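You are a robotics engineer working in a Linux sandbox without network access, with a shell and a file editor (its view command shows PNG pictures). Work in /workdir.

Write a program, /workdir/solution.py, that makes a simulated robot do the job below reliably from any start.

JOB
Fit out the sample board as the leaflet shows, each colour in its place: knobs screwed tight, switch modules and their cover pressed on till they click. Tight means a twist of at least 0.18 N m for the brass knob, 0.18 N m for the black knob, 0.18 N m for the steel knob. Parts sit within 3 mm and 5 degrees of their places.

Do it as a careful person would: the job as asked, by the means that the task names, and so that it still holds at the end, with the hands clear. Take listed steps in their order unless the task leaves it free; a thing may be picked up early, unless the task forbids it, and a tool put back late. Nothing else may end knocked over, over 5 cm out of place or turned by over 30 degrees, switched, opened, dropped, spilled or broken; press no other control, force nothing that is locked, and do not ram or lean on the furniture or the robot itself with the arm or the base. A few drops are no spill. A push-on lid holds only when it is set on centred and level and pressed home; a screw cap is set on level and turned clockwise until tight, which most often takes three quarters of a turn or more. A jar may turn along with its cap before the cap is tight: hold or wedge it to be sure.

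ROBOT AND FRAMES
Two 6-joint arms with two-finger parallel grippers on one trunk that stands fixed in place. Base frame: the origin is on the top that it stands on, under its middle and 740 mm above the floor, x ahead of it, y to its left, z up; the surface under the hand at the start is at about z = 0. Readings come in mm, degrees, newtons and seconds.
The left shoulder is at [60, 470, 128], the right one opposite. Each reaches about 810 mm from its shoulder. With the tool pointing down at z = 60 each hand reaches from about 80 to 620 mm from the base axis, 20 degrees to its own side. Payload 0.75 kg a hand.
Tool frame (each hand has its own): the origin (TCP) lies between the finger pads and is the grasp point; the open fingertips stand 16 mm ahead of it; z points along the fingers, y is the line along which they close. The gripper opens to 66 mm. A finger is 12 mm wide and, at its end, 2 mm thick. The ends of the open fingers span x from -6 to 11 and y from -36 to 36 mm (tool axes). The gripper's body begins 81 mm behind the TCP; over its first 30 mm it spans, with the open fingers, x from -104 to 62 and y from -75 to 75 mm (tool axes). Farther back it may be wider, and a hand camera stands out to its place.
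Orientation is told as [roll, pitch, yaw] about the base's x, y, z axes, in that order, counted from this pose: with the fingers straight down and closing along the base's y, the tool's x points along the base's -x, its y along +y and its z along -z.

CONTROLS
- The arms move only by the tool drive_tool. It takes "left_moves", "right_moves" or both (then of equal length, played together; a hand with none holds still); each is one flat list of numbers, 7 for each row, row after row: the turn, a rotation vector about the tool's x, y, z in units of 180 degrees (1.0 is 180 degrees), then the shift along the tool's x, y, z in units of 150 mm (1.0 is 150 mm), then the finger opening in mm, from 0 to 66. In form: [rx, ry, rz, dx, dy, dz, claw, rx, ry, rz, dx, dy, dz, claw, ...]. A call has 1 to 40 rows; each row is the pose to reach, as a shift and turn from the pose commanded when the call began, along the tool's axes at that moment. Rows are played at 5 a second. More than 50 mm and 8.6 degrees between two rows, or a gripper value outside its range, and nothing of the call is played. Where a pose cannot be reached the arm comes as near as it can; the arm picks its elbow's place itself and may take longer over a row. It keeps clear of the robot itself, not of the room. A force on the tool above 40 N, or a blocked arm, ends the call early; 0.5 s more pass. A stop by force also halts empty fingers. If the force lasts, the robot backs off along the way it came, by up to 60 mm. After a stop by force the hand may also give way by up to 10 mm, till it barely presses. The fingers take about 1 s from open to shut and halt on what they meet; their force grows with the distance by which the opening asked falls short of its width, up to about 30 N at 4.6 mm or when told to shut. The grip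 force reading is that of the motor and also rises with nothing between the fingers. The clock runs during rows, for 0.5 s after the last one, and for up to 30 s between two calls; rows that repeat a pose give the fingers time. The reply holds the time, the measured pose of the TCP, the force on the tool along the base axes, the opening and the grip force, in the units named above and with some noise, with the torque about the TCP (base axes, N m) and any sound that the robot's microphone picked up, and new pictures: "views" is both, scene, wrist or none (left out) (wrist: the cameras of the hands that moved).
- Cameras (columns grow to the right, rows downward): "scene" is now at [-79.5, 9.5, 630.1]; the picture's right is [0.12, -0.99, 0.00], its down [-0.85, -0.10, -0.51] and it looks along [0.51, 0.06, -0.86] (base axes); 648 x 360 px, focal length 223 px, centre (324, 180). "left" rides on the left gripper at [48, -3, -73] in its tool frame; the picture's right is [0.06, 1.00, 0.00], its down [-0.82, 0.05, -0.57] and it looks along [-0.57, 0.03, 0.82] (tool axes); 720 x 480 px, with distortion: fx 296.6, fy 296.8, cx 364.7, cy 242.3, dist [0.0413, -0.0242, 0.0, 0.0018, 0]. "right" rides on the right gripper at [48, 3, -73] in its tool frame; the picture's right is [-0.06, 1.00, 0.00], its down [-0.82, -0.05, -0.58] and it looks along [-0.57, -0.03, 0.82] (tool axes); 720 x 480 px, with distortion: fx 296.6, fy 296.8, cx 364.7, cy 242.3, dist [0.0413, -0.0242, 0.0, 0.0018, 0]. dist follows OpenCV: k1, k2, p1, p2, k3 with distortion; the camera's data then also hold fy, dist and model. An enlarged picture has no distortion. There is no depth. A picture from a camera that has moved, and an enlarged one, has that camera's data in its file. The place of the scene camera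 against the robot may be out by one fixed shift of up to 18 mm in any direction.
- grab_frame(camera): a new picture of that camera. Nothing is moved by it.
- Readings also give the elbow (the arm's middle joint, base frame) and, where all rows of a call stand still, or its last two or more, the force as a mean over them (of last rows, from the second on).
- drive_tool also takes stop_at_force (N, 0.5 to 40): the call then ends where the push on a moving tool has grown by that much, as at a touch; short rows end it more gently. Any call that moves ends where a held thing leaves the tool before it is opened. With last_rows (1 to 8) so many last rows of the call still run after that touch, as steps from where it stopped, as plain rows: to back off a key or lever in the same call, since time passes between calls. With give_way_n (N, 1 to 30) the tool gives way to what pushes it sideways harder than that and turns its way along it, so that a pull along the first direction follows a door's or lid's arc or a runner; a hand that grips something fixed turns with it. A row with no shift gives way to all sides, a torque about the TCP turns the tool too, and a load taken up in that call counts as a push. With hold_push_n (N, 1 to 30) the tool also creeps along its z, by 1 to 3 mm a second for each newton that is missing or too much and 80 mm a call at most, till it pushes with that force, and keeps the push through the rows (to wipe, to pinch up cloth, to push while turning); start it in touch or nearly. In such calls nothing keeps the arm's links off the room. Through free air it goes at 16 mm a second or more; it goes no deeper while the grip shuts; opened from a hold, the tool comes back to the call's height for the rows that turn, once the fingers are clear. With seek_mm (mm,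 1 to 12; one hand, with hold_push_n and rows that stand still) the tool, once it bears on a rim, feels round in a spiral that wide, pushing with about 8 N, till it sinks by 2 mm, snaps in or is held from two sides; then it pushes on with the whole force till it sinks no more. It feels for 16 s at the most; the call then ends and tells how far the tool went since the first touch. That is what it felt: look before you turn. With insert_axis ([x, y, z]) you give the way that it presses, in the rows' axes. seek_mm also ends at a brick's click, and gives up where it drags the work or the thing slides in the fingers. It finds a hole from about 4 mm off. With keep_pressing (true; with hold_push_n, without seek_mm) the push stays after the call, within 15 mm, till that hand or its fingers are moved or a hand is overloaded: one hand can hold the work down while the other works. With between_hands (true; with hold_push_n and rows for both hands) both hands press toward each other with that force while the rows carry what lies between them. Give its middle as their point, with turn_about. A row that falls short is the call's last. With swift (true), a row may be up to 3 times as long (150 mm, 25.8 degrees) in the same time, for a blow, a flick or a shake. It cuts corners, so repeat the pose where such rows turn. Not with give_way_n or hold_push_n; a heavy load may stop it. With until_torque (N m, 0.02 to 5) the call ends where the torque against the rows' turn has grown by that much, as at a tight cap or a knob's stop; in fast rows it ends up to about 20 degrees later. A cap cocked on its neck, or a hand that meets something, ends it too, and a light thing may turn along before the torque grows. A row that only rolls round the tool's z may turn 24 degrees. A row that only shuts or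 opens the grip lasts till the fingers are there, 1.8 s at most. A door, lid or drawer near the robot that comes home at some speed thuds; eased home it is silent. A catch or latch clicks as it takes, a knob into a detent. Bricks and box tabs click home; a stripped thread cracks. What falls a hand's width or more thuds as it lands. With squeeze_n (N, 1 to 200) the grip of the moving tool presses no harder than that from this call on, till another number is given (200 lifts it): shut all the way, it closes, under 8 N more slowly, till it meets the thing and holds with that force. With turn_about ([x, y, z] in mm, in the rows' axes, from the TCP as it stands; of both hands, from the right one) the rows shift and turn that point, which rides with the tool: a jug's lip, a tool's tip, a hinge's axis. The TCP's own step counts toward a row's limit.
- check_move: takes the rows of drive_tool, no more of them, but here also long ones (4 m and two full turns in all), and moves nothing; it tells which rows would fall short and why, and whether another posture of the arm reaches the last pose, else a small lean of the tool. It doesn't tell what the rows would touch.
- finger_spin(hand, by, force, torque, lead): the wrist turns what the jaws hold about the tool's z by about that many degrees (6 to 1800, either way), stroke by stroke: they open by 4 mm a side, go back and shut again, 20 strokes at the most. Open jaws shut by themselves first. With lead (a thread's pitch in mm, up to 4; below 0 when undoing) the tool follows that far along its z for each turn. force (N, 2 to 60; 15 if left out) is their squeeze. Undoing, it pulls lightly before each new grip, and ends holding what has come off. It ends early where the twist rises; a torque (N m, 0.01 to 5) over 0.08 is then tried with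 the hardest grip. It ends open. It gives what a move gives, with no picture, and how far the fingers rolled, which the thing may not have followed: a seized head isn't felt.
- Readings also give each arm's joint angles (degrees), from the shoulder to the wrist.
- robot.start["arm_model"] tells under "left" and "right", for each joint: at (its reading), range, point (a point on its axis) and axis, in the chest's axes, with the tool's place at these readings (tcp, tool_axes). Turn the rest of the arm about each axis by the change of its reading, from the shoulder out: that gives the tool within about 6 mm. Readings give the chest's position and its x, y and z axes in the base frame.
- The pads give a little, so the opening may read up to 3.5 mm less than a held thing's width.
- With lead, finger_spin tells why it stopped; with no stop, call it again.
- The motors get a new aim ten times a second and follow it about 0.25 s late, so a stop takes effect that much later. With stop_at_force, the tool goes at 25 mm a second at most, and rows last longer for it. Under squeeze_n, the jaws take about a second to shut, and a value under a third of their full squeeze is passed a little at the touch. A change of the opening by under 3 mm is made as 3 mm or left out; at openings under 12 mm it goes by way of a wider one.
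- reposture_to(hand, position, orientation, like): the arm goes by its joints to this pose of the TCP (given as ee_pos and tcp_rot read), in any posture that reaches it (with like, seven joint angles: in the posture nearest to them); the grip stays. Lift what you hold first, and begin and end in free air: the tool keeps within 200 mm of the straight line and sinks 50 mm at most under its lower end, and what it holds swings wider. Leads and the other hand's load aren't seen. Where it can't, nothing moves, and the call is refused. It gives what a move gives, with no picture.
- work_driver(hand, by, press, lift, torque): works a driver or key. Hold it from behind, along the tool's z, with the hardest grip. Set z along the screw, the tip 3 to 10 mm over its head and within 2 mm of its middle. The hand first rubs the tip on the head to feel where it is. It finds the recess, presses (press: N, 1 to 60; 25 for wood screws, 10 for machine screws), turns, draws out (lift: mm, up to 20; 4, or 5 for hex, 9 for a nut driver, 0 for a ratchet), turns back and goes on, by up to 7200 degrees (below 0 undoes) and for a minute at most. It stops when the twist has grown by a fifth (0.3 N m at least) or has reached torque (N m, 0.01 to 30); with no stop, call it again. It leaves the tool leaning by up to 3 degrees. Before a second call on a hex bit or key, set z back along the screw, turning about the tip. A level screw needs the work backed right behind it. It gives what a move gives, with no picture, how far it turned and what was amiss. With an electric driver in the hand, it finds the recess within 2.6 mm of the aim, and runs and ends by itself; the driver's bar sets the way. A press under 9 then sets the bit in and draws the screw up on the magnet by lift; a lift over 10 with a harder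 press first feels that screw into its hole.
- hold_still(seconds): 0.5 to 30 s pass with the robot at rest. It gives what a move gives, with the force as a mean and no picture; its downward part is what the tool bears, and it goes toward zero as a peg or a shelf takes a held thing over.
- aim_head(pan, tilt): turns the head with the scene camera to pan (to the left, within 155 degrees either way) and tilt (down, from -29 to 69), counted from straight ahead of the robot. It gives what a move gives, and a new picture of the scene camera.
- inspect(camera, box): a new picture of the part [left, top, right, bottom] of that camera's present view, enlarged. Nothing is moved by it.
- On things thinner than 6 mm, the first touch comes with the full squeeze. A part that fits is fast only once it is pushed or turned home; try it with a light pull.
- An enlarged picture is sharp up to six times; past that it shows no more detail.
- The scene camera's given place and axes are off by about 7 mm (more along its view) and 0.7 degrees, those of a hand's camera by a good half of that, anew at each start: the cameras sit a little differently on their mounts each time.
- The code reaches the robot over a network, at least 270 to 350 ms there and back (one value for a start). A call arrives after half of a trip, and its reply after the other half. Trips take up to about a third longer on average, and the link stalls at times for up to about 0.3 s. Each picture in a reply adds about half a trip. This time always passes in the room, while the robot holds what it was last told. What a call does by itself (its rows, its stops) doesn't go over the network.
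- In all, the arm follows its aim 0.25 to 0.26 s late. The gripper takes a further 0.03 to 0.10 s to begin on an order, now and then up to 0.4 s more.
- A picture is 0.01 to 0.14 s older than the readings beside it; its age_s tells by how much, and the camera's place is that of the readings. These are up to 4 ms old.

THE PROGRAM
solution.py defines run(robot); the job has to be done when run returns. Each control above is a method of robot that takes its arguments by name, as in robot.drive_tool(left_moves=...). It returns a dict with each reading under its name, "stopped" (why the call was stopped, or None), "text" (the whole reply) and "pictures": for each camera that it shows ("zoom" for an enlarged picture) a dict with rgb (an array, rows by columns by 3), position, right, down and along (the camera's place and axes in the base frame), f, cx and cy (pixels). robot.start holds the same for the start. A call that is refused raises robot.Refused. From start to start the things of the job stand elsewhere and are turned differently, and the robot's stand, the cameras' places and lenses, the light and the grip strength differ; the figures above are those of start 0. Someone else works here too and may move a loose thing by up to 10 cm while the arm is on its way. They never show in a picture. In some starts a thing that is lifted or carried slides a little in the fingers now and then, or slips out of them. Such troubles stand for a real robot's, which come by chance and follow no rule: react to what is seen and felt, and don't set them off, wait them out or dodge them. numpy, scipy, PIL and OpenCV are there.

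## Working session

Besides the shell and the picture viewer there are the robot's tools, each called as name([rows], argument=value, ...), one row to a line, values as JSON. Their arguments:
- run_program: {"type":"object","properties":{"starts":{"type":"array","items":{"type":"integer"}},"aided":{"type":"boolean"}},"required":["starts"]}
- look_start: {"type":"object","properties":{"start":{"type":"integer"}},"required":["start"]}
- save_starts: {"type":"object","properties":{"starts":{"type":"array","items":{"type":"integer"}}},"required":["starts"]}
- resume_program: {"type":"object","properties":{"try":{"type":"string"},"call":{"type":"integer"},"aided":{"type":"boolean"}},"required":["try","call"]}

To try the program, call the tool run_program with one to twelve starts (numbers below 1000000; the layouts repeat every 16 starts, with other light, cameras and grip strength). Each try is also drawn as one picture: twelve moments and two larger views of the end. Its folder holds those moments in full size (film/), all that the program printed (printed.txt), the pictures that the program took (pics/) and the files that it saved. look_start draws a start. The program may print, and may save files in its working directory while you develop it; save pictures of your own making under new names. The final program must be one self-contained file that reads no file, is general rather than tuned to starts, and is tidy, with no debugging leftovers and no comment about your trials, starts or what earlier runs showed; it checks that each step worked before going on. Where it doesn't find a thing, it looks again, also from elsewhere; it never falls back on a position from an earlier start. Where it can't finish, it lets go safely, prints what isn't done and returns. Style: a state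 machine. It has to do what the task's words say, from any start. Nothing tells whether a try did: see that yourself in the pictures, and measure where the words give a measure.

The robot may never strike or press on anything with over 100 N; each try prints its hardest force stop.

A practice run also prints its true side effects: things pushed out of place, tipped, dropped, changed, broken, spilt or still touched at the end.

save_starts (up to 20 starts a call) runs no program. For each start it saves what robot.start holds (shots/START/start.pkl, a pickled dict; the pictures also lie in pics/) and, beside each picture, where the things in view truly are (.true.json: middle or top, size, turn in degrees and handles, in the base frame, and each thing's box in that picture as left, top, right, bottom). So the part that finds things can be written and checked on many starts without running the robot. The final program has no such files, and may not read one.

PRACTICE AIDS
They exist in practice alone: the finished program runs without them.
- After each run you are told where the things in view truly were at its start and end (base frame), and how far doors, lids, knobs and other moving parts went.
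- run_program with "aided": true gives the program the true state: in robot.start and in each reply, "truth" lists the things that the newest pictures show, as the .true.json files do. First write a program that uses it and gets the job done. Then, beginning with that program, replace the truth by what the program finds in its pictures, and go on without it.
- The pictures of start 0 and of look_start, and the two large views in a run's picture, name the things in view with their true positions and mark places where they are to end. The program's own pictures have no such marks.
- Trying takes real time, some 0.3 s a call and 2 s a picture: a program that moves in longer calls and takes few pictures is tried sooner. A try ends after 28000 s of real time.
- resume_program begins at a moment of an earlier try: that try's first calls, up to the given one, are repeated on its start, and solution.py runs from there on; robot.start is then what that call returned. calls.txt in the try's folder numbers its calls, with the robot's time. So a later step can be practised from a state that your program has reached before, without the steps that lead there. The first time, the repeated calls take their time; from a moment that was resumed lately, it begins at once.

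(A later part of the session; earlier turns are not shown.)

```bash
            dbg('   settle', attempt, error, self.need(hand) - self.joints)
            if (math.hypot(*error[:2]) < within_mm and abs(error[2]) < (sag or within_mm)
                    and np.abs(error[3:]).max() < within_degrees):
                return True
            if attempt < tries:
                self.move(hand, 8.0)
        return False

    def grip(self, opening, rows=4):
        self.claw = float(np.clip(opening, 0, WIDE_OPEN))
        return self.play([self.aim] * rows)

    # Keeping clear

    def gaps(self, path, blocks, opening=None, load=None):
        """For each block, how near the fingers with their load come to it, and how near the rest of the arm."""
        front = finger_points(self.claw if opening is None else opening)
        if load is not None:
            front = np.vstack([front, load])
        hands = [self.hand_at(joints) for joints in path]
        forearms = np.vstack([np.linspace(*self.chain(joints)[1:], 8) for joints in path])
        front, body = (np.vstack([carry(hand, points) for hand in hands]) for points in (front, BODY_POINTS))
        return np.array([[block.distance(front).min(),
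                          min(block.distance(body).min(), block.distance(forearms).min() - 45)] for block in blocks])

    def load_points(self):
        if self.load is None:
            return None
        length, width, height = self.load.shape.size
        return carry(self.held, grid(np.linspace(-length / 2, length / 2, 2 + int(length / 14)),
                                     np.linspace(-width / 2, width / 2, 2 + int(width / 14)), [0, height]))

    def travel(self, end, blocks):
        """Goes to the joint values end on the lowest route that keeps clear of the blocks."""
        start, load = self.joints, self.load_points()
        wanted = np.minimum(np.minimum(self.gaps([start], blocks, load=load), self.gaps([end], blocks, load=load)) - 2,
                            [16, 25])
        first, last = self.to_polar(start), self.to_polar(end)
        best = None
        for drawn_in, rise in sorted(grid([0, 50, 110, 190], [0, 20, 45, 80, 130]).tolist(), key=sum):
            height = max(first[2], last[2]) + rise if rise else None
            stops = [start]
            for polar in (first, last) if rise or drawn_in else ():
                level = height or polar[2]
                radius = min(polar[1], max(first[1], last[1]) - drawn_in, math.sqrt(590 ** 2 - level ** 2))
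                stops.append(self.from_polar(np.r_[polar[0], max(radius, min(polar[1], 230)), level, polar[3:]]))
            stops.append(end)
            legs = [(a, b) for a, b in zip(stops, stops[1:]) if np.abs(a - b).max() > 0.05] or [(start, end)]
            probe = [joints for a, b in legs for joints in self.glide(a, b, 15)]
            short = (wanted - self.gaps(probe, blocks, load=load)).max()
            if best is None or short < best[0]:
                best = short, legs
            if short <= 0:
                break
        dbg('  travel', self.side, 'short', best[0], len(best[1]), drawn_in, rise)
        if best[0] > 12:
            raise Setback(f"no clear route for the {self.side} hand")
        pace = 34 if load is None else 24
        self.follow([joints for a, b in best[1] for joints in self.glide(a, b, pace)])

    def accepts(self, path):
        """Whether the robot itself finds these joint values in reach, one after the other."""
        return "fall short" not in self.link.call("check_move", **self.rows(path, self.aim))["text"]


E
cat > h_plan.py <<'E'
# ---------------------------------------------------------------------------------------------
# Choosing grasps
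# ---------------------------------------------------------------------------------------------

HOVER = 45.0
TABLE_BLOCK = Block(shift(300, 0, -100), (3000, 3000, 100))
POLE_BLOCKS = [Block(shift(*POLE), (108, 108, 12)), Block(shift(*POLE), (76, 76, 60)),
               Block(shift(*POLE) @ turn_y(-9), (50, 50, 600))]
BASE_BLOCKS = [Block(planar(*shoulder, 0, yaw), size) for shoulder in SHOULDERS.values() for yaw in (0, 45, 90, 135)
               for size in ((215, 89, 20), (140, 58, 105))]


def upright_grip(shape):
    """The hand's pose in a part's frame when it holds the part from straight above."""
    return shift(z=shape.height - shape.grip_depth + FINGERTIP) @ FLIP


class Grasp:
    """A way to take a part: the hand's pose in the part's frame, after the part's frame is turned by spin."""

    def __init__(self, arm, shape, spin, lean, opening):
        self.arm, self.spin, self.lean, self.opening = arm, spin, lean, opening
        tips = shift(z=shape.height - shape.grip_depth)
        self.grip = tips @ twist([0, 0, 0, *lean, 0]) @ inverse(tips) @ upright_grip(shape)
        self.leaning = any(lean)

    def hand(self, pose, back=0.0):
        return pose @ turn_z(self.spin) @ self.grip @ shift(z=-back)


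def awkwardness(arm, hands, opening, blocks):
    """How tight or strained a straight approach is; None if it cannot be done."""
    path = [arm.solve(hand) for hand in hands]
    if any(joints is None for joints in path) or np.ptp([joints[5] for joints in path]) > 90:
        return None
    near = [block for block in blocks if block.distance(hands[0][:3, 3]) < 330]
    gaps = arm.gaps(path, near + [TABLE_BLOCK], opening)
    fingers, body = gaps[:-1, 0].min(initial=99), gaps[:, 1].min()
    if fingers < 0.5 or body < 6 or gaps[-1, 0] < 1:
        return None
    stretch = max(0.0, 42 - min(joints[2] for joints in path))
    wound = max(0.0, abs(path[0][5]) - 150)
    return 3 * max(0.0, 7 - fingers) + 0.7 * max(0.0, 30 - body) + 0.5 * stretch + 0.4 * wound


def ranked_grasps(arm, shape, pose, blocks, may_lean):
    """The grasps that an arm can make on a part, with their costs, the best first."""
    spins = {STONE: range(0, 360, 90), KNOB: range(0, 360, 20)}.get(shape, (0, 180))
    sideways = 4.0 if shape is COVER else 8.0
    leans = [(0, 0)]
    if may_lean:
        leans = [(roll, pitch) for roll in ((0,) if shape is KNOB else (-sideways, 0, sideways))
                 for pitch in (-30, -20, -10, 0, 10, 20, 30) if roll or pitch]
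    found = []
    for spin in spins:
        for lean in leans:
            for spare, penalty in ((16, 0), (9, 6)):
                grasp = Grasp(arm, shape, spin, lean, min(shape.size[1] + spare, WIDE_OPEN))
                cost = awkwardness(arm, [grasp.hand(pose, back) for back in (0, 15, HOVER)], grasp.opening, blocks)
                if cost is not None:
                    heading = abs(wrap(yaw_of(pose) + spin))
                    found.append((cost + penalty + 1.5 * abs(lean[0]) + 0.4 * abs(lean[1]) + heading / 60, grasp))
                    if cost == 0:
                        break
    return sorted(found, key=lambda pair: pair[0])


E
cat > i_job.py <<'E'
# ---------------------------------------------------------------------------------------------
# The job
# ---------------------------------------------------------------------------------------------

PARK = (300.0, 520.0, 280.0)


class Workshop:
    """What is known of the table, and the ways to look at it."""

    def __init__(self, robot):
        self.link = Link(robot)
        self.arms = [Arm(self.link, side) for side in ("left", "right")]
        self.parts = parts_in_order()
        self.board = self.leaflet = self.scene_error = None

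    def blocks(self, without=None):
        """Everything that a hand has to keep clear of."""
        fittings = [Block(self.board @ shift(DOOR_ROW + HOLE_X, y, BOARD_TOP), (7, 7, STUD_TOP - BOARD_TOP))
                    for y in COLUMNS[:3]] + [Block(self.board @ shift(DOOR_ROW, COLUMNS[3]), (94, 46, FRAME_TOP))]
        parts = [Block(self.pose_of(part), part.shape.size) for part in self.parts
                 if part is not without and (part.placed or part.pose is not None)]
        return [board_block(self.board), *fittings, *parts, *leaflet_blocks(self.leaflet), *POLE_BLOCKS, *BASE_BLOCKS]

    def pose_of(self, part):
        return self.board @ part.place if part.placed else part.pose

    def board_edges(self, board, without=None):
        """The edges of the board and of the parts in it, and the blocks that hide some of them."""
        placed = [part for part in self.parts if part.placed and part is not without]
        tops = [part.shape.edges.only(part.shape.edges.point[:, 2] > part.shape.height - 0.1).moved(part.place, 0.4)
                for part in placed if part.shape is not KNOB]
        blocks = [Block(board @ part.place, part.shape.size - [2.6, 2.6, 1.3]) for part in placed]
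        blocks += [Block(part.pose, part.shape.size) for part in self.parts
                   if not part.placed and part.pose is not None and part is not without]
        return Edges.join([BOARD_EDGES] + tops), blocks

    # The scene camera

    def scene_views(self):
        """An overview and six enlarged tiles of the table."""
        pictures = [self.link.call("grab_frame", camera="scene")["pictures"]["scene"]]
        overview = View(pictures[0], camera_pose(pictures[0]))
        size = np.array(overview.rgb.shape[1::-1])
        for x, share in ((560, 0.40), (330, 0.48), (90, 0.56)):
            for y in (310, -310):
                half = np.minimum(share * overview.focal[0] / size[0], 0.5) * size
                middle = np.clip(overview.pixels(np.array([x, y, 10.0])), half, size - half)
                box = [int(value) for value in (*(middle - half), *(middle + half))]
                pictures.append(self.link.call("inspect", camera="scene", box=box)["pictures"]["zoom"])
        error = np.eye(4) if self.scene_error is None else self.scene_error
        return [View(picture, error @ camera_pose(picture)) for picture in pictures]

    def survey(self):
        """Finds the board, the leaflet and the loose parts. Both arms have to be parked."""
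        views = self.scene_views()
        first = self.scene_error is None
        edges, _ = self.board_edges(np.eye(4))
        fit = find_board(TableMap(views), edges, [30, 30, 12, 1, 1, 4] if first else [30, 30, 0.5, 0.1, 0.1, 4])
        dbg('survey board', untwist(fit.pose), fit.support)
        if fit.support < 0.45:
            raise Setback("the board is not to be seen")
        self.board = levelled(fit.pose, 0)
        if first:
            self.scene_error = self.board @ inverse(fit.pose)
            for view in views:
                view.pose = self.scene_error @ view.pose
        self.leaflet = find_leaflet(views, self.leaflet)
        self.table = TableMap(views)
        loose = [part for part in self.parts if not part.placed]
        masks = [board_block(self.board)] + [Block(self.pose_of(part), part.shape.size)
                                             for part in self.parts if part.placed]
        found = sight_parts(self.table, loose, masks, masks[:1] + leaflet_blocks(self.leaflet))
        for part in loose:
            part.pose = found[part].pose if part in found else None
            dbg('  ', part.name, part in found and (untwist(part.pose)[[0, 1, 5]], found[part].score))

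    # The hand cameras

    def fit_mounts(self):
        for arm in self.arms:
            pictures, openings = [], []
            for opening in (26.0, WIDE_OPEN):
                arm.grip(opening, 6)
                pictures.append(arm.picture())
                openings.append(arm.opening)
            mount, support = fit_mount(pictures, openings, arm.nominal_mount)
            dbg('mount', arm.side, untwist(mount @ inverse(arm.nominal_mount)), support)
            if support < 0.5:
                raise Setback(f"the {arm.side} fingers are not to be made out")
            arm.mount = mount

    def calibration_poses(self, arm):
        """Poses from which a hand sees much of the board, from different sides and distances."""
        toward = unit(self.board[:2, 3] - arm.shoulder[:2])
        heading = math.degrees(math.atan2(toward[1], toward[0]))
        spots = [(-70, 70, 170, 0), (-70, 0, 100, 25), (-80, 130, 95, -25), (30, 130, 105, -85), (50, 90, 125, -125)]
        poses = [self.board @ planar(x, arm.sign * y, z, arm.sign * yaw) @ FLIP for x, y, z, yaw in spots]
        poses.append(planar(*(arm.shoulder[:2] + 270 * toward), 150, heading) @ turn_y(-12) @ FLIP)
        for pose in poses:
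            for _ in range(8):
                joints = arm.solve(pose)
                if joints is not None and joints[2] > 40 and arm.gaps([joints], self.blocks()).min() > 25:
                    yield joints
                    break
                pose = shift(*(-20 * unit(pose[:2, 3] - arm.shoulder[:2]))) @ pose

    def calibrate(self):
        """Learns, from views of the board, how each hand's true pose differs from its readings."""
        shots, board = [], self.board
        for arm in self.arms:
            for joints in self.calibration_poses(arm):
                arm.travel(joints, self.blocks())
                view, known = arm.look(), sum(shot[0] is arm for shot in shots)
                if known:
                    moves, blur, sigma = grid(span(18, 2), span(18, 2), span(10, 5), span(3, 1.5)), 4, [15, 15, 15, 3, 3, 3]
                else:
                    moves, blur, sigma = grid(span(48, 4), span(48, 4), span(24, 8), span(9, 3)), 7, [30, 30, 30, 6, 6, 6]
                fit = locate(view, BOARD_EDGES, board, sigma, moves, blur, keep=3 if known else 8)
                dbg('cal', arm.side, untwist(inverse(board) @ fit.pose), fit.support, fit.count, fit.spread(sigma))
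                dbg_fit('cal', view, BOARD_EDGES, fit.pose)
                if fit.support > 0.7 and fit.count > 80:
                    shots.append((arm, arm.joints, inverse(fit.pose) @ arm.hand))
                    board = self.fit_errors(shots)
            if sum(shot[0] is arm for shot in shots) < 3:
                raise Setback(f"the {arm.side} hand does not see the board well enough")
            self.park(arm)
        change = board @ inverse(self.board)
        self.board, self.scene_error = board, change @ self.scene_error
        self.leaflet = None if self.leaflet is None else change @ self.leaflet
        for part in self.parts:
            part.pose = None if part.pose is None else change @ part.pose

    def fit_errors(self, shots):
        """Fits the board's place and each arm's errors to hand poses that were measured against the board."""
        usual = np.r_[[3.0] * 6, 1.5, 1.5, 1.5, 0.15, 0.15, 0.15, 0.7, 0.4, 1.0, 0.25, 0.25, 0.25]

        def residuals(values):
            board, errors = self.board @ planar(values[0], values[1], 0, values[2]), []
            for index, arm in enumerate(self.arms):
                arm.set_errors(values[3 + 18 * index:21 + 18 * index])
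            for arm, joints, hand in shots:
                ahead = shift(z=hand[2, 3] - BOARD_TOP)
                errors.append(offset(arm.hand_at(joints) @ ahead, board @ hand @ ahead) / [.6, .6, .6, .15, .15, .15])
            return np.r_[np.concatenate(errors), values / np.r_[12, 12, 0.7, usual, usual]]

        values = least_squares(residuals, np.zeros(39), loss="soft_l1", f_scale=2.0).x
        dbg('   errors', values[:3], shots[-1][0].errors, np.abs(residuals(values)[:6 * len(shots)]).max())
        residuals(values)
        return self.board @ planar(values[0], values[1], 0, values[2])

    def park(self, arm):
        if not arm.parked:
            joints = arm.unchain(shift(PARK[0], arm.sign * PARK[1], PARK[2]) @ FLIP)
            if self.board is None:
                arm.reposture(joints)
            else:
                arm.travel(joints, self.blocks())
            arm.parked = True

    def see_part(self, view, part, pose, reach=16):
        """Fits a part that lies near pose."""
        shape, others = part.shape, self.blocks(part)
        moves = grid(span(reach, 1.5), span(reach, 1.5), span(8, 4), span(15, 3) if shape.period else [0])
        near = [block for block in others if block.distance(pose[:3, 3]) < 120 and block.pose[2, 3] + block.half[2] > pose[2, 3] + 5]
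        fit = locate(view, shape.edges, pose, [10, 10, 4, 0.7, 0.7, 10], moves, 3.5, near)
        dbg('  see', part.name, untwist(inverse(pose) @ fit.pose), fit.support, fit.strength, fit.count)
        dbg_fit('part', view, shape.edges, fit.pose, near)
        return fit

    def see_held(self, view, arm, wide=False):
        """Updates where the part sits between the fingers."""
        shape, prior = arm.load.shape, arm.hand @ arm.held
        sigma = [3, 0.5, 2, 0.7, 3, 0.7]
        fit = refine([view], shape.edges, prior, prior, sigma, (6, 4, 2.5, 1.5))
        if wide or fit.support < 0.6:
            moves = grid(span(12, 0.7), span(1.4, 0.7), span(6, 1.5), [0])
            fit = max(fit, locate(view, shape.edges, prior, sigma, moves, 3.0), key=lambda one: one.strength)
        dbg('  held', untwist(inverse(upright_grip(shape)) @ np.eye(4) @ inverse(inverse(arm.hand) @ fit.pose) @ inverse(upright_grip(shape)) @ upright_grip(shape)) * 0 + untwist(upright_grip(shape) @ inverse(arm.hand) @ fit.pose), 'change', untwist(inverse(prior) @ fit.pose), fit.support, fit.strength, fit.count)
        dbg_fit('held', view, shape.edges, fit.pose)
        if fit.support > 0.4:
            arm.held = inverse(arm.hand) @ fit.pose
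        return fit.support > 0.4

    def see_board(self, view, arm, prior, about, without=None):
        """The board's pose as this arm would have it near the point about (in the board's frame)."""
        edges, blocks = self.board_edges(prior, without)
        if arm.load is not None:
            blocks.append(Block(arm.hand @ arm.held @ shift(z=-1), arm.load.shape.size + 2))
        edges, start = edges.moved(inverse(about)), prior @ about
        edges = edges.only(np.linalg.norm(edges.point[:, :2], axis=1) < 220)
        sigma = [5, 5, 2, 0.3, 0.3, 1.5]
        fit = locate(view, edges, start, sigma, grid(span(8, 1), span(8, 1), span(3, 3), span(1, 1)), 3.0, blocks)
        dbg('  board', untwist(inverse(start) @ fit.pose), fit.support, fit.count, fit.spread(sigma))
        dbg_fit('board', view, edges, fit.pose, blocks)
        if fit.support < 0.5 or fit.spread(sigma)[:2].max() > 0.8:
            return None
        return fit.pose @ inverse(about)


ENTRY = {STONE: (BOARD_TOP,), DOOR: (STUD_TOP, BOARD_TOP), KNOB: (STUD_TOP,), MODULE: (FRAME_TOP,),
         COVER: (FRAME_TOP + 11, FRAME_TOP)}


class Job(Workshop):
    """The state machine. Each state does one step, checks it, and returns the next state."""

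    def __init__(self, robot):
        super().__init__(robot)
        self.part = self.arm = self.grasp = self.stopover = self.local_board = None

    def run(self):
        state = self.prepare
        while state is not None:
            try:
                state = state()
            except Setback as setback:
                print(f"{state.__name__}: {setback}")
                dbg('SETBACK', state.__name__, setback)
                return

    def prepare(self):
        for arm in self.arms:
            self.park(arm)
        self.link.call("aim_head", pan=0, tilt=58)
        self.fit_mounts()
        self.survey()
        self.calibrate()
        return self.choose

    def place_cost(self, arm, part, spin):
        """How awkward it is for an arm to put a part in its place, gripped at the given spin."""
        grip = self.board @ part.place @ turn_z(spin) @ upright_grip(part.shape)
        hands = [shift(z=height) @ grip for height in (0, ENTRY[part.shape][0] + 25 - part.place[2, 3])]
        blocks = leaflet_blocks(self.leaflet) + POLE_BLOCKS
        cost = awkwardness(arm, hands, min(part.shape.size[1] + 12, WIDE_OPEN), blocks)
        return None if cost is None else cost + (10 if spin else 0)

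    def ways_to_place(self, part, pose):
        """Grasps with which an arm can take a part from pose straight to its place."""
        ways = []
        for arm in self.arms:
            costs = {spin: self.place_cost(arm, part, spin) for spin in (0, 180)}
            if any(cost is not None for cost in costs.values()):
                for cost, grasp in ranked_grasps(arm, part.shape, pose, self.blocks(part), False):
                    more = costs[grasp.spin if part.shape is DOOR else 0]
                    if more is not None:
                        ways.append((cost + more, grasp))
        return sorted(ways, key=lambda pair: pair[0])

    def stopovers(self, part):
        """Level spots where a part can rest for a new grasp, as (cost, pose)."""
        spots = []
        for other in self.parts[:4]:
            if other.placed and part.shape is not STONE:
                spots.append((0.0, self.board @ other.place @ shift(z=STONE.height)))
        if part.shape is STONE:
            spots += [(2.0, self.board @ shift(-12, (a + b) / 2, BOARD_TOP)) for a, b in zip(COLUMNS, COLUMNS[1:])]
        blocks, radius = self.blocks(part), math.hypot(*part.shape.size[:2]) / 2
        places = grid(np.arange(120, 520, 20.0), np.arange(-400, 401, 20.0), [8.0])
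        room = np.min([block.distance(places) for block in blocks], 0) - radius
        for aim in ([150, 0], [330, -300], [330, 300]):
            cost = np.linalg.norm(places[:, :2] - aim, axis=1) / 40 + np.maximum(0, 35 - room) / 2 + 1e3 * (room < 14)
            spots += [(3 + cost[i], planar(*places[i, :2], 0, yaw_of(self.board))) for i in np.argsort(cost)[:2]
                      if cost[i] < 1e3]
        return spots

    def ways_by_stopover(self, part):
        """Grasps that bring a part to a spot from where it can be taken to its place."""
        blocks, ways = self.blocks(part), []
        firsts = [pair for arm in self.arms for pair in ranked_grasps(arm, part.shape, part.pose, blocks, False)[:4]]
        if not firsts or min(cost for cost, _ in firsts) > 15:
            firsts += [pair for arm in self.arms for pair in ranked_grasps(arm, part.shape, part.pose, blocks, True)[:4]]
        for base_cost, spot in self.stopovers(part):
            onward = self.ways_to_place(part, spot)
            for cost, grasp in firsts if onward else ():
                for turn in ((grasp.spin,) if part.shape is DOOR else (0, 180, 90, 270)[:2 if part.shape.period == 180 else 4]):
                    down = spot @ turn_z(turn)
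                    hands = [shift(z=height) @ down @ grasp.grip for height in (0, 30)]
                    more = awkwardness(grasp.arm, hands, grasp.opening, blocks)
                    if more is not None:
                        carried = np.linalg.norm(spot[:2, 3] - part.pose[:2, 3]) / 150
                        ways.append((base_cost + cost + more + onward[0][0] + carried + turn / 180, grasp, down))
        return sorted(ways, key=lambda way: way[0])

    def choose(self):
        """Takes up the next part in the leaflet's order and plans how to move it."""
        self.part = part = next((part for part in self.parts if not part.done), None)
        if part is None or dbg_stop(part):
            return self.finish
        if part.pose is None:
            raise Setback(f"the {part.name} is not to be seen")
        ways = [(cost, grasp, None) for cost, grasp in self.ways_to_place(part, part.pose)]
        if not ways or ways[0][0] > 25:
            ways += [(cost + 20, grasp, spot) for cost, grasp, spot in self.ways_by_stopover(part)]
        for cost, grasp, spot in sorted(ways, key=lambda way: way[0])[:12]:
            arm = grasp.arm
            path = [arm.need(grasp.hand(part.pose, back)) for back in (HOVER, 0)]
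            if arm.accepts(arm.glide(arm.joints, path[0], 80)[-30:] + path):
                dbg('CHOOSE', part.name, arm.side, cost, grasp.spin, grasp.lean, grasp.opening, spot is not None and untwist(spot))
                self.arm, self.grasp, self.stopover = arm, grasp, spot
                return self.approach
            dbg('  refused', arm.side, cost, grasp.spin, grasp.lean)
        raise Setback(f"the {part.name} cannot be reached")

    def approach(self):
        """Brings the open hand over the part and finds the part with the hand's camera."""
        arm, part, grasp = self.arm, self.part, self.grasp
        for other in self.arms:
            if other is not arm:
                self.park(other)
        arm.claw = grasp.opening
        arm.travel(arm.need(grasp.hand(part.pose, HOVER)), self.blocks())
        for _ in range(3):
            fit = self.see_part(arm.look(), part, part.pose)
            if fit.support < 0.5:
                raise Setback(f"the {part.name} is not where it was")
            change = untwist(inverse(part.pose) @ fit.pose)
            part.pose = fit.pose
            if np.linalg.norm(change[:2]) < 10 and abs(change[5]) < 10:
                break
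            arm.move(grasp.hand(part.pose, HOVER))
        return self.take

    def take(self):
        """Lowers the fingers beside the part, shuts them and lifts it."""
        arm, part, grasp = self.arm, self.part, self.grasp
        above = grasp.hand(part.pose, part.shape.grip_depth + 7)
        arm.move(above)
        arm.settle(above, 1.2, 1.5, sag=3)
        arm.move(grasp.hand(part.pose), 6)
        if not arm.settle(grasp.hand(part.pose), 1.0, 1.5) and not arm.settle(grasp.hand(part.pose), 2.5, 3, 0):
            raise Setback(f"the fingers do not get down beside the {part.name}")
        arm.grip(0, 6)
        dbg('  grip', arm.opening, arm.link.last[arm.side + '_gripper_force'])
        if abs(arm.opening - part.shape.size[1] + 1.5) > 4:
            raise Setback(f"the fingers did not shut on the {part.name}")
        slip = untwist(grasp.grip @ inverse(arm.hand) @ part.pose @ turn_z(grasp.spin))
        arm.held = inverse(grasp.grip) @ twist(slip * [1, 0, 1, 0, 1, 0])
        arm.load, part.pose = part, None
        arm.move(arm.hand @ shift(z=-30))
        self.see_held(arm.look(), arm, wide=True)
        return self.bring if self.stopover is None else self.set_down

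    def set_down(self):
        """Rests the part on a stopover and lets go of it."""
        arm, part, spot = self.arm, self.part, self.stopover
        arm.travel(arm.need(shift(z=30) @ spot @ inverse(arm.held)), self.blocks())
        view = arm.look()
        self.see_held(view, arm)
        if spot[2, 3] > 5:
            about = inverse(self.board) @ spot
            board = self.see_board(view, arm, self.board, about)
            if board is None:
                raise Setback("the board is not where it was")
            spot = board @ about
        down = spot @ inverse(arm.held)
        arm.move(shift(z=7) @ down)
        arm.settle(shift(z=7) @ down, 2.0, 1.5, sag=3)
        for depth in (0, 3, 6):
            arm.move(shift(z=-depth) @ down, 3, push=3.0)
            dbg('  set down', offset(arm.hand, down))
            if arm.hand[2, 3] > down[2, 3] - depth - 1.5:
                break
        part.pose = levelled(arm.hand @ arm.held, self.stopover[2, 3])
        self.let_go()
        return self.choose

    def let_go(self, rise=HOVER):
        arm = self.arm
        width, arm.load = arm.opening, None
        arm.play([arm.joints + arm.lead(arm.joints, np.zeros(6))] * 2)
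        arm.grip(width + 12)
        start = arm.hand
        arm.move(start @ shift(z=-14), 5, learn=False, rest=0)
        for height in (rise, 0.7 * rise, 0.5 * rise):
            if arm.solve(start @ shift(z=-height)) is not None:
                arm.move(start @ shift(z=-height))
                break
        arm.restore_aim()

    def over_place(self, height, board=None):
        """The hand's pose that holds the part's underside at some height over its place."""
        arm, part = self.arm, self.part
        spin = self.grasp.spin if part.shape is DOOR else 0
        place = (self.local_board if board is None else board) @ shift(z=height - part.place[2, 3]) @ part.place
        return place @ turn_z(spin) @ inverse(arm.held)

    def sight_place(self):
        view = self.arm.look()
        self.see_held(view, self.arm)
        board = self.see_board(view, self.arm, self.local_board, self.part.place)
        if board is not None:
            self.local_board = board
        return board is not None

    def bring(self):
        """Carries the part over its place and finds the place with the hand's camera."""
        arm, entry = self.arm, ENTRY[self.part.shape][0]
        self.local_board = self.board
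        arm.travel(arm.need(self.over_place(entry + 22)), self.blocks())
        if not self.sight_place():
            raise Setback("the board is not where it was")
        return self.insert

    def height(self):
        """How high the underside of the held part is over the table."""
        return (inverse(self.local_board) @ self.arm.hand @ self.arm.held)[2, 3]

    def miss(self):
        return untwist(inverse(self.over_place(self.height()) @ self.arm.held) @ self.arm.hand @ self.arm.held)

    def enter(self, rim, depth):
        """Lowers the part past a rim; if it comes to rest on the rim, circles with a light push till it drops in."""
        arm = self.arm
        arm.move(self.over_place(rim - depth), 2.0, learn=False)
        dbg('  enter', rim, 'height', self.height(), 'miss', self.miss(), arm.link.last[arm.side + '_contact_force'])
        for radius in (0.0, 1.2, 2.0, 3.0):
            if self.height() < rim - 2.5:
                return True
            hand = self.over_place(self.height())
            turns = np.radians(np.arange(0, 406, 45))
            circling = [shift(radius * math.cos(turn), radius * math.sin(turn)) @ hand for turn in turns] if radius else []
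            arm.follow([arm.need(pose) for pose in circling + [hand] for _ in range(2)], push=5.0)
            dbg('  circle', radius, 'height', self.height(), 'miss', self.miss(), arm.link.last[arm.side + '_contact_force'])
        return self.height() < rim - 2.5

    def insert(self):
        """Lines the part up just over its place and lowers it in."""
        arm, part = self.arm, self.part
        rims = ENTRY[part.shape]
        for _ in range(3):
            arm.move(self.over_place(rims[0] + 5), 6)
            self.sight_place()
            arm.settle(self.over_place(rims[0] + 2.5), 0.45, 0.6, 6, sag=1.2)
            for rim in rims:
                if rim < rims[0]:
                    arm.move(self.over_place(rim + 2.5), 3, learn=False)
                    dbg('  second', self.height(), self.miss())
                if not self.enter(rim, 5.0):
                    break
            else:
                return self.seat
        raise Setback(f"the {part.name} does not go in")

    def seat(self):
        arm, part = self.arm, self.part
        arm.move(self.over_place(part.place[2, 3]), 2.0, push=5.0)
        dbg('  seat', self.height(), self.miss(), arm.link.last[arm.side + '_contact_force'])
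        self.let_go()
        part.placed = True
        return self.check

    def check(self):
        arm, part = self.arm, self.part
        view = arm.look()
        board = self.see_board(view, arm, self.local_board, part.place)
        fit = self.see_part(view, part, (self.local_board if board is None else board) @ part.place, 6)
        part.done = True
        return self.choose

    def finish(self):
        for arm in self.arms:
            self.park(arm)


def run(robot):
    Job(robot).run()
E
python3 - <<'E'
s=open('/workdir/src/i_job.py').read()
s=s.replace("untwist(inverse(upright_grip(shape)) @ np.eye(4) @ inverse(inverse(arm.hand) @ fit.pose) @ inverse(upright_grip(shape)) @ upright_grip(shape)) * 0 + ","")
open('/workdir/src/i_job.py','w').write(s)
E
cat > z_debug.py <<'E'


import pickle, traceback, time
np.set_printoptions(precision=2, suppress=True, linewidth=250)
_D = dict(n=0, t=0.0, lines=open('trace.txt', 'w'), fits=[], calls=[], pic=None, job=None)
STOP_AT = None
def _fmt(a):
    if isinstance(a, (float, np.floating)): return f'{a:.2f}'
    if isinstance(a, tuple): return '(' + ' '.join(_fmt(x) for x in a) + ')'
    if isinstance(a, np.ndarray) and a.ndim == 1: return '[' + ' '.join(f'{x:.2f}' for x in a) + ']'
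    return str(a)
def dbg(*a):
    _D['lines'].write(f"{_D['n']:4d} {_D['t']:5.0f} " + ' '.join(_fmt(x) for x in a) + '\n'); _D['lines'].flush()
def dbg_stop(part): return STOP_AT is not None and STOP_AT in part.name
def dbg_fit(tag, view, edges, pose, blocks=()):
    _D['fits'].append(dict(tag=tag, n=_D['n'], pic=_D['pic'], cam=view.pose, open=np.packbits(view.open > .5), edges=edges.__dict__, pose=pose,
                           blocks=[(b.pose, b.half) for b in blocks], part=_D['job'].part and _D['job'].part.name))
_call = Link.call
def _logged(self, name, **k):
    r = _call(self, name, **k); _D['n'] += 1; _D['t'] = self.last['time_s']
    for c, p in r.get('pictures', {}).items(): _D['pic'] = dict({a: b for a, b in p.items() if a != 'rgb'}, file=f"{_D['n']:03d}_{c}.png")
    _D['calls'].append(dict({a: b for a, b in r.items() if a != 'pictures'}, call=name, args=k, n=_D['n']))
    t = r.get('text', '')
    if r.get('stopped') or 'sound' in t or 'heard' in t or name in ('finger_spin',): dbg('   >>', name, r.get('stopped'), r.get('sound'), ' | '.join(l for l in t.split('\n') if not l.startswith(('left_', 'right_', 'chest', 'head', 'time_s')))[:400])
    return r
Link.call = _logged
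def run(robot):
    job = _D['job'] = Job(robot)
    try: job.run()
    except Exception: dbg(traceback.format_exc()); print(traceback.format_exc()[-900:])
    finally:
        pickle.dump(dict(fits=_D['fits'], calls=_D['calls'], truth=robot.start.get('truth'), arms=[(a.mount, a.errors, a.trim) for a in job.arms], board=job.board), open('log.pkl', 'wb'))
E
cat > ../dev/build.sh <<'E'
#!/bin/bash
# usage: build.sh [extra python lines]  -> development build with tracing
cd /workdir/src; cat [a-y]_*.py z_debug.py > ../solution.py; for l in "$@"; do echo "$l" >> ../solution.py; done; python3 -m py_compile ../solution.py && wc -l ../solution.py
E
chmod +x ../dev/build.sh; ../dev/build.sh "STOP_AT='knob'"; cd ../dev; python3 - <<'E'
from load import *
class R: pass
r=R(); r.start=pickle.load(open('/workdir/shots/3/start.pkl','rb')); l=Link(r)
for s in('left','right'):
    a=Arm(l,s); print(a.joints,r.start[s+'_joint angles'],untwist(inverse(a.chain(a.joints)[0])@a.reading),a.from_polar(a.to_polar(a.joints))-a.joints,a.flex(a.joints,-10*UP))
E
```

```text
1641 ../solution.py
[-54.69  31.05  47.13  -0.01 103.18 -54.28] [54.7, 31.1, 0.0, 47.0, 0.1, 103.2, 54.2] [ 0.  0.  0. -0.  0.  0.] [0. 0. 0. 0. 0. 0.] [ 0.    1.27  0.64  0.   -0.03  0.  ]
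[31.61  6.82 83.29  0.01 91.06 31.31] [31.6, 6.8, 0.0, 83.3, 0.0, 91.1, 31.3] [ 0.  0.  0.  0.  0. -0.] [ 0.  0. -0.  0. -0.  0.] [ 0.    1.    0.66 -0.   -0.03  0.  ]
```

```bash
cd /workdir; ls; ls src dev runs; wc -l src/*; cat dev/build.sh; cat src/a_base.py src/b_shapes.py
```

```text
__pycache__
dev
pics
runs
shots
solution.py
src
start0
dev:
build.sh
e1.py
e2.py
e3.py
e4.py
e5.py
e6.py
k1.py
kin0.py
load.py
m1.py
m10.py
m11.py
m2.py
m3.py
m4.py
m5.py
m6.py
m7.py
m8.py
m9.py
mont.py
plot.py
t1.py
t10.py
t2.py
t3.py
t4.py
t5.py
t6.py
t7.py
t8.py
t9.py
vis0.py
vis1.py
xlib.py
xlib2.py

runs:
002_start1
003_start0
004_start0
005_start1
005_start15
005_start4
005_start9
006_start1
006_start4
007_start1
008_start1
009_start16
009_start17
009_start18
009_start19
009_start20
009_start21
009_start22
009_start23

src:
a_base.py
b_shapes.py
c_view.py
d_survey.py
e_parts.py
f_hand.py
g_arm.py
h_plan.py
i_job.py
z_debug.py
   87 src/a_base.py
  143 src/b_shapes.py
  199 src/c_view.py
  259 src/d_survey.py
   30 src/e_parts.py
   55 src/f_hand.py
  300 src/g_arm.py
   67 src/h_plan.py
  468 src/i_job.py
   32 src/z_debug.py
 1640 total
#!/bin/bash
# usage: build.sh [extra python lines]  -> development build with tracing
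cd /workdir/src; cat [a-y]_*.py z_debug.py > ../solution.py; for l in "$@"; do echo "$l" >> ../solution.py; done; python3 -m py_compile ../solution.py && wc -l ../solution.py
"""Fits out the sample board: stones, doors, knobs, switch modules and cover, in the leaflet's order.

Lengths are in mm and angles in degrees unless a name says otherwise. Poses are 4 x 4 matrices.
A part's own frame has its origin in the middle of its underside and x along its long side.
"""
import math

import cv2
import numpy as np
from scipy.optimize import least_squares, linear_sum_assignment
from scipy.spatial.transform import Rotation

# ---------------------------------------------------------------------------------------------
# Poses
# ---------------------------------------------------------------------------------------------

UP = np.array([0.0, 0.0, 1.0])
FLIP = np.diag([-1.0, 1.0, -1.0, 1.0])


def frame(rotation, position):
    pose = np.eye(4)
    pose[:3, :3] = rotation
    pose[:3, 3] = position
    return pose


def shift(x=0.0, y=0.0, z=0.0):
    return frame(np.eye(3), (x, y, z))


def planar(x, y, z, yaw):
    c, s = math.cos(math.radians(yaw)), math.sin(math.radians(yaw))
    return frame([[c, -s, 0], [s, c, 0], [0, 0, 1]], (x, y, z))


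def twist(vector):
    """The pose given by a shift and a rotation vector."""
    return frame(cv2.Rodrigues(np.radians(np.array(vector[3:6], float)))[0], vector[:3])


def untwist(pose):
    return np.r_[pose[:3, 3], np.degrees(Rotation.from_matrix(pose[:3, :3]).as_rotvec())]


def inverse(pose):
    return frame(pose[:3, :3].T, -pose[:3, :3].T @ pose[:3, 3])


def carry(pose, points):
    return np.asarray(points, float) @ pose[:3, :3].T + pose[:3, 3]


def offset(pose, reference):
    """Shift and turn, along the base axes, that lead from reference to pose."""
    return untwist(frame(pose[:3, :3] @ reference[:3, :3].T, pose[:3, 3] - reference[:3, 3]))


def yaw_of(pose):
    return math.degrees(math.atan2(pose[1, 0], pose[0, 0]))


def tilt_of(pose):
    return math.degrees(math.acos(np.clip(pose[2, 2], -1, 1)))


def levelled(pose, z):
    return planar(pose[0, 3], pose[1, 3], z, yaw_of(pose))


def wrap(angle, period=360.0):
    return (angle + period / 2) % period - period / 2


def unit(vectors):
    return vectors / np.maximum(np.linalg.norm(vectors, axis=-1, keepdims=True), 1e-9)


def grid(*axes):
    return np.stack(np.meshgrid(*axes, indexing="ij"), -1).reshape(-1, len(axes))


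def span(reach, step):
    count = int(math.ceil(reach / step))
    return np.arange(-count, count + 1) * float(step)


# ---------------------------------------------------------------------------------------------
# Shapes
# ---------------------------------------------------------------------------------------------

ANY, DARK_INSIDE, BRIGHT_INSIDE, WARM_INSIDE = range(4)


class Edges:
    """Points along the edges of a shape, each with the two faces that meet there."""

    FIELDS = ("point", "along", "outward", "face_a", "face_b", "contrast", "slack", "group")

    def __init__(self, **fields):
        self.__dict__.update(fields)

    @staticmethod
    def run(points, along, outward, face_a, face_b, contrast=ANY, slack=0.0):
        """One edge. slack tells how far it may lie from its nominal place."""
        count = len(points)
        vectors = [unit(np.broadcast_to(np.array(v, float), (count, 3))) for v in (along, outward, face_a, face_b)]
        return Edges(**dict(zip(Edges.FIELDS, [np.array(points, float), *vectors, np.full(count, contrast),
                                               np.full(count, float(slack)), np.zeros(count, int)])))

    @staticmethod
    def join(parts):
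        fields = {name: np.concatenate([getattr(part, name) for part in parts]) for name in Edges.FIELDS}
        starts = np.cumsum([0] + [part.group.max(initial=0) + 1 for part in parts])
        fields["group"] = np.concatenate([part.group + start for part, start in zip(parts, starts)])
        return Edges(**fields)

    def moved(self, pose, slack=0.0):
        turned = {name: getattr(self, name) @ pose[:3, :3].T for name in ("along", "outward", "face_a", "face_b")}
        return Edges(point=carry(pose, self.point), contrast=self.contrast, slack=self.slack + slack,
                     group=self.group, **turned)

    def only(self, chosen):
        return Edges(**{name: getattr(self, name)[chosen] for name in Edges.FIELDS})


def line(start, end, outward, face_a, face_b, step, contrast=ANY, margin=1.5):
    start, end = np.array(start, float), np.array(end, float)
    length = np.linalg.norm(end - start)
    steps = np.linspace(margin, length - margin, max(3, int(length / step) + 1)) / length
    return Edges.run(start + steps[:, None] * (end - start), end - start, outward, face_a, face_b, contrast)


def rectangle(x, y, z, length, width, step, face=UP, contrast=ANY, margin=1.5):
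    """The four edges of a level face that looks up or down."""
    sides = []
    for out in np.array([[1.0, 0, 0], [-1, 0, 0], [0, 1, 0], [0, -1, 0]]):
        half = np.array([length / 2, width / 2, 0])
        middle, reach = np.array([x, y, z]) + out * half, out[[1, 0, 2]] * half
        sides.append(line(middle - reach, middle + reach, out, face, out, step, contrast, margin))
    return Edges.join(sides)


def circle(x, z, radius, count, face_a, face_b, contrast=ANY):
    """A level circle in four arcs; the faces are given as (outward, upward)."""
    arcs = []
    for angle in np.split((np.arange(count) + 0.5) * 2 * np.pi / count + np.pi / 4, 4):
        out = np.stack([np.cos(angle), np.sin(angle), 0 * angle], 1)
        arcs.append(Edges.run(out * radius + [x, 0, z], np.cross(UP, out), out, out * face_a[0] + UP * face_a[1],
                              out * face_b[0] + UP * face_b[1], contrast))
    return Edges.join(arcs)


def cuboid(length, width, bottom, top, step, margin=1.5):
    parts = [rectangle(0, 0, top, length, width, step, margin=margin),
             rectangle(0, 0, bottom, length, width, step * 1.5, -UP, margin=margin)]
    return Edges.join(parts)


class Block:
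    """An upright or tilted box that hides things and must not be touched."""

    def __init__(self, pose, size):
        self.half = np.array(size, float) / 2
        self.pose = pose @ shift(z=self.half[2])

    def distance(self, points):
        beyond = np.abs(carry(inverse(self.pose), points)) - self.half
        return np.linalg.norm(np.maximum(beyond, 0), axis=-1) + np.minimum(beyond.max(-1), 0)

    def hides(self, eye, points, margin=1.0):
        local = inverse(self.pose)
        start = carry(local, eye)
        ray = carry(local, points) - start
        ray = np.where(np.abs(ray) < 1e-9, 1e-9, ray)
        a, b = (-self.half - margin - start) / ray, (self.half + margin - start) / ray
        near, far = np.minimum(a, b).max(1), np.maximum(a, b).min(1)
        return (near < far) & (near < 1) & (far > 0)


class Shape:
    """One kind of part: size, edges, symmetry, and how deep the fingertips reach down its sides."""

    def __init__(self, size, edges, period, grip_depth):
        self.size, self.edges, self.period, self.grip_depth = np.array(size, float), edges, period, grip_depth
        self.height = self.size[2]


HOLE_X = -20.0
STONE = Shape((50, 50, 20), cuboid(50, 50, 0, 20, 2.5), 90, 10.0)
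DOOR = Shape((100, 56, 18), Edges.join([cuboid(100, 56, 0, 18, 3.0),
                                        circle(HOLE_X, 18, 3.3, 16, (0, 1), (0, 1), DARK_INSIDE)]), 360, 9.0)
KNOB = Shape((27, 27, 26), Edges.join([circle(0, 26, 12.0, 40, (0, 1), (1, 1)),
                                       circle(0, 12, 13.3, 32, (1, 0), (0, -1))]), 0, 11.0)
MODULE = Shape((36, 28, 27), cuboid(36, 28, 17, 27, 1.8, 2.0), 180, 9.0)
COVER = Shape((102, 54, 10), Edges.join([cuboid(102, 54, 0, 10, 3.5), rectangle(0, 0, 10, 76, 29.5, 3.5)]), 180, 7.0)

BOARD_SIZE = (230.0, 350.0, 25.4)
BOARD_TOP = BOARD_SIZE[2]
POCKET_FLOOR = 19.0
FRAME_TOP = 31.6
STUD_TOP = 45.0
COLUMNS = (125.0, 40.0, -45.0, -130.0)
STONE_ROW, DOOR_ROW, MODULE_PITCH = -66.0, 40.0, 37.0
BOARD_EDGES = Edges.join(
    [rectangle(0, 0, BOARD_TOP, *BOARD_SIZE[:2], 5)]
    + [rectangle(STONE_ROW, y, BOARD_TOP, 51.6, 51.6, 4, contrast=WARM_INSIDE) for y in COLUMNS]
    + [rectangle(DOOR_ROW, y, BOARD_TOP, 101.6, 57.6, 4, contrast=WARM_INSIDE) for y in COLUMNS[:3]]
    + [rectangle(DOOR_ROW, COLUMNS[3], FRAME_TOP, 94, 46, 3, contrast=BRIGHT_INSIDE)]
    + [rectangle(DOOR_ROW + side * MODULE_PITCH / 2, COLUMNS[3], FRAME_TOP, 30.3, 24.4, 3, contrast=DARK_INSIDE)
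       for side in (-1, 1)])

LEAFLET_FACE = twist([0, 0, 1, 0, -60, 0])
LEAFLET_EDGES = rectangle(152, 0, 0, 304, 420, 8).moved(LEAFLET_FACE)
SHOULDERS = {"left": np.array([60.0, 470.0]), "right": np.array([60.0, -470.0])}
POLE = np.array([20.0, 0.0])


def board_block(board):
    return Block(board, BOARD_SIZE)


def leaflet_blocks(leaflet):
    """The leaning sheet and its stand; the leaflet's frame is in the middle of its front foot."""
    if leaflet is None:
        return []
    return [Block(leaflet @ LEAFLET_FACE @ shift(152, 0, -60), (306, 420, 60)),
            Block(leaflet @ shift(135), (120, 420, 130))]
```

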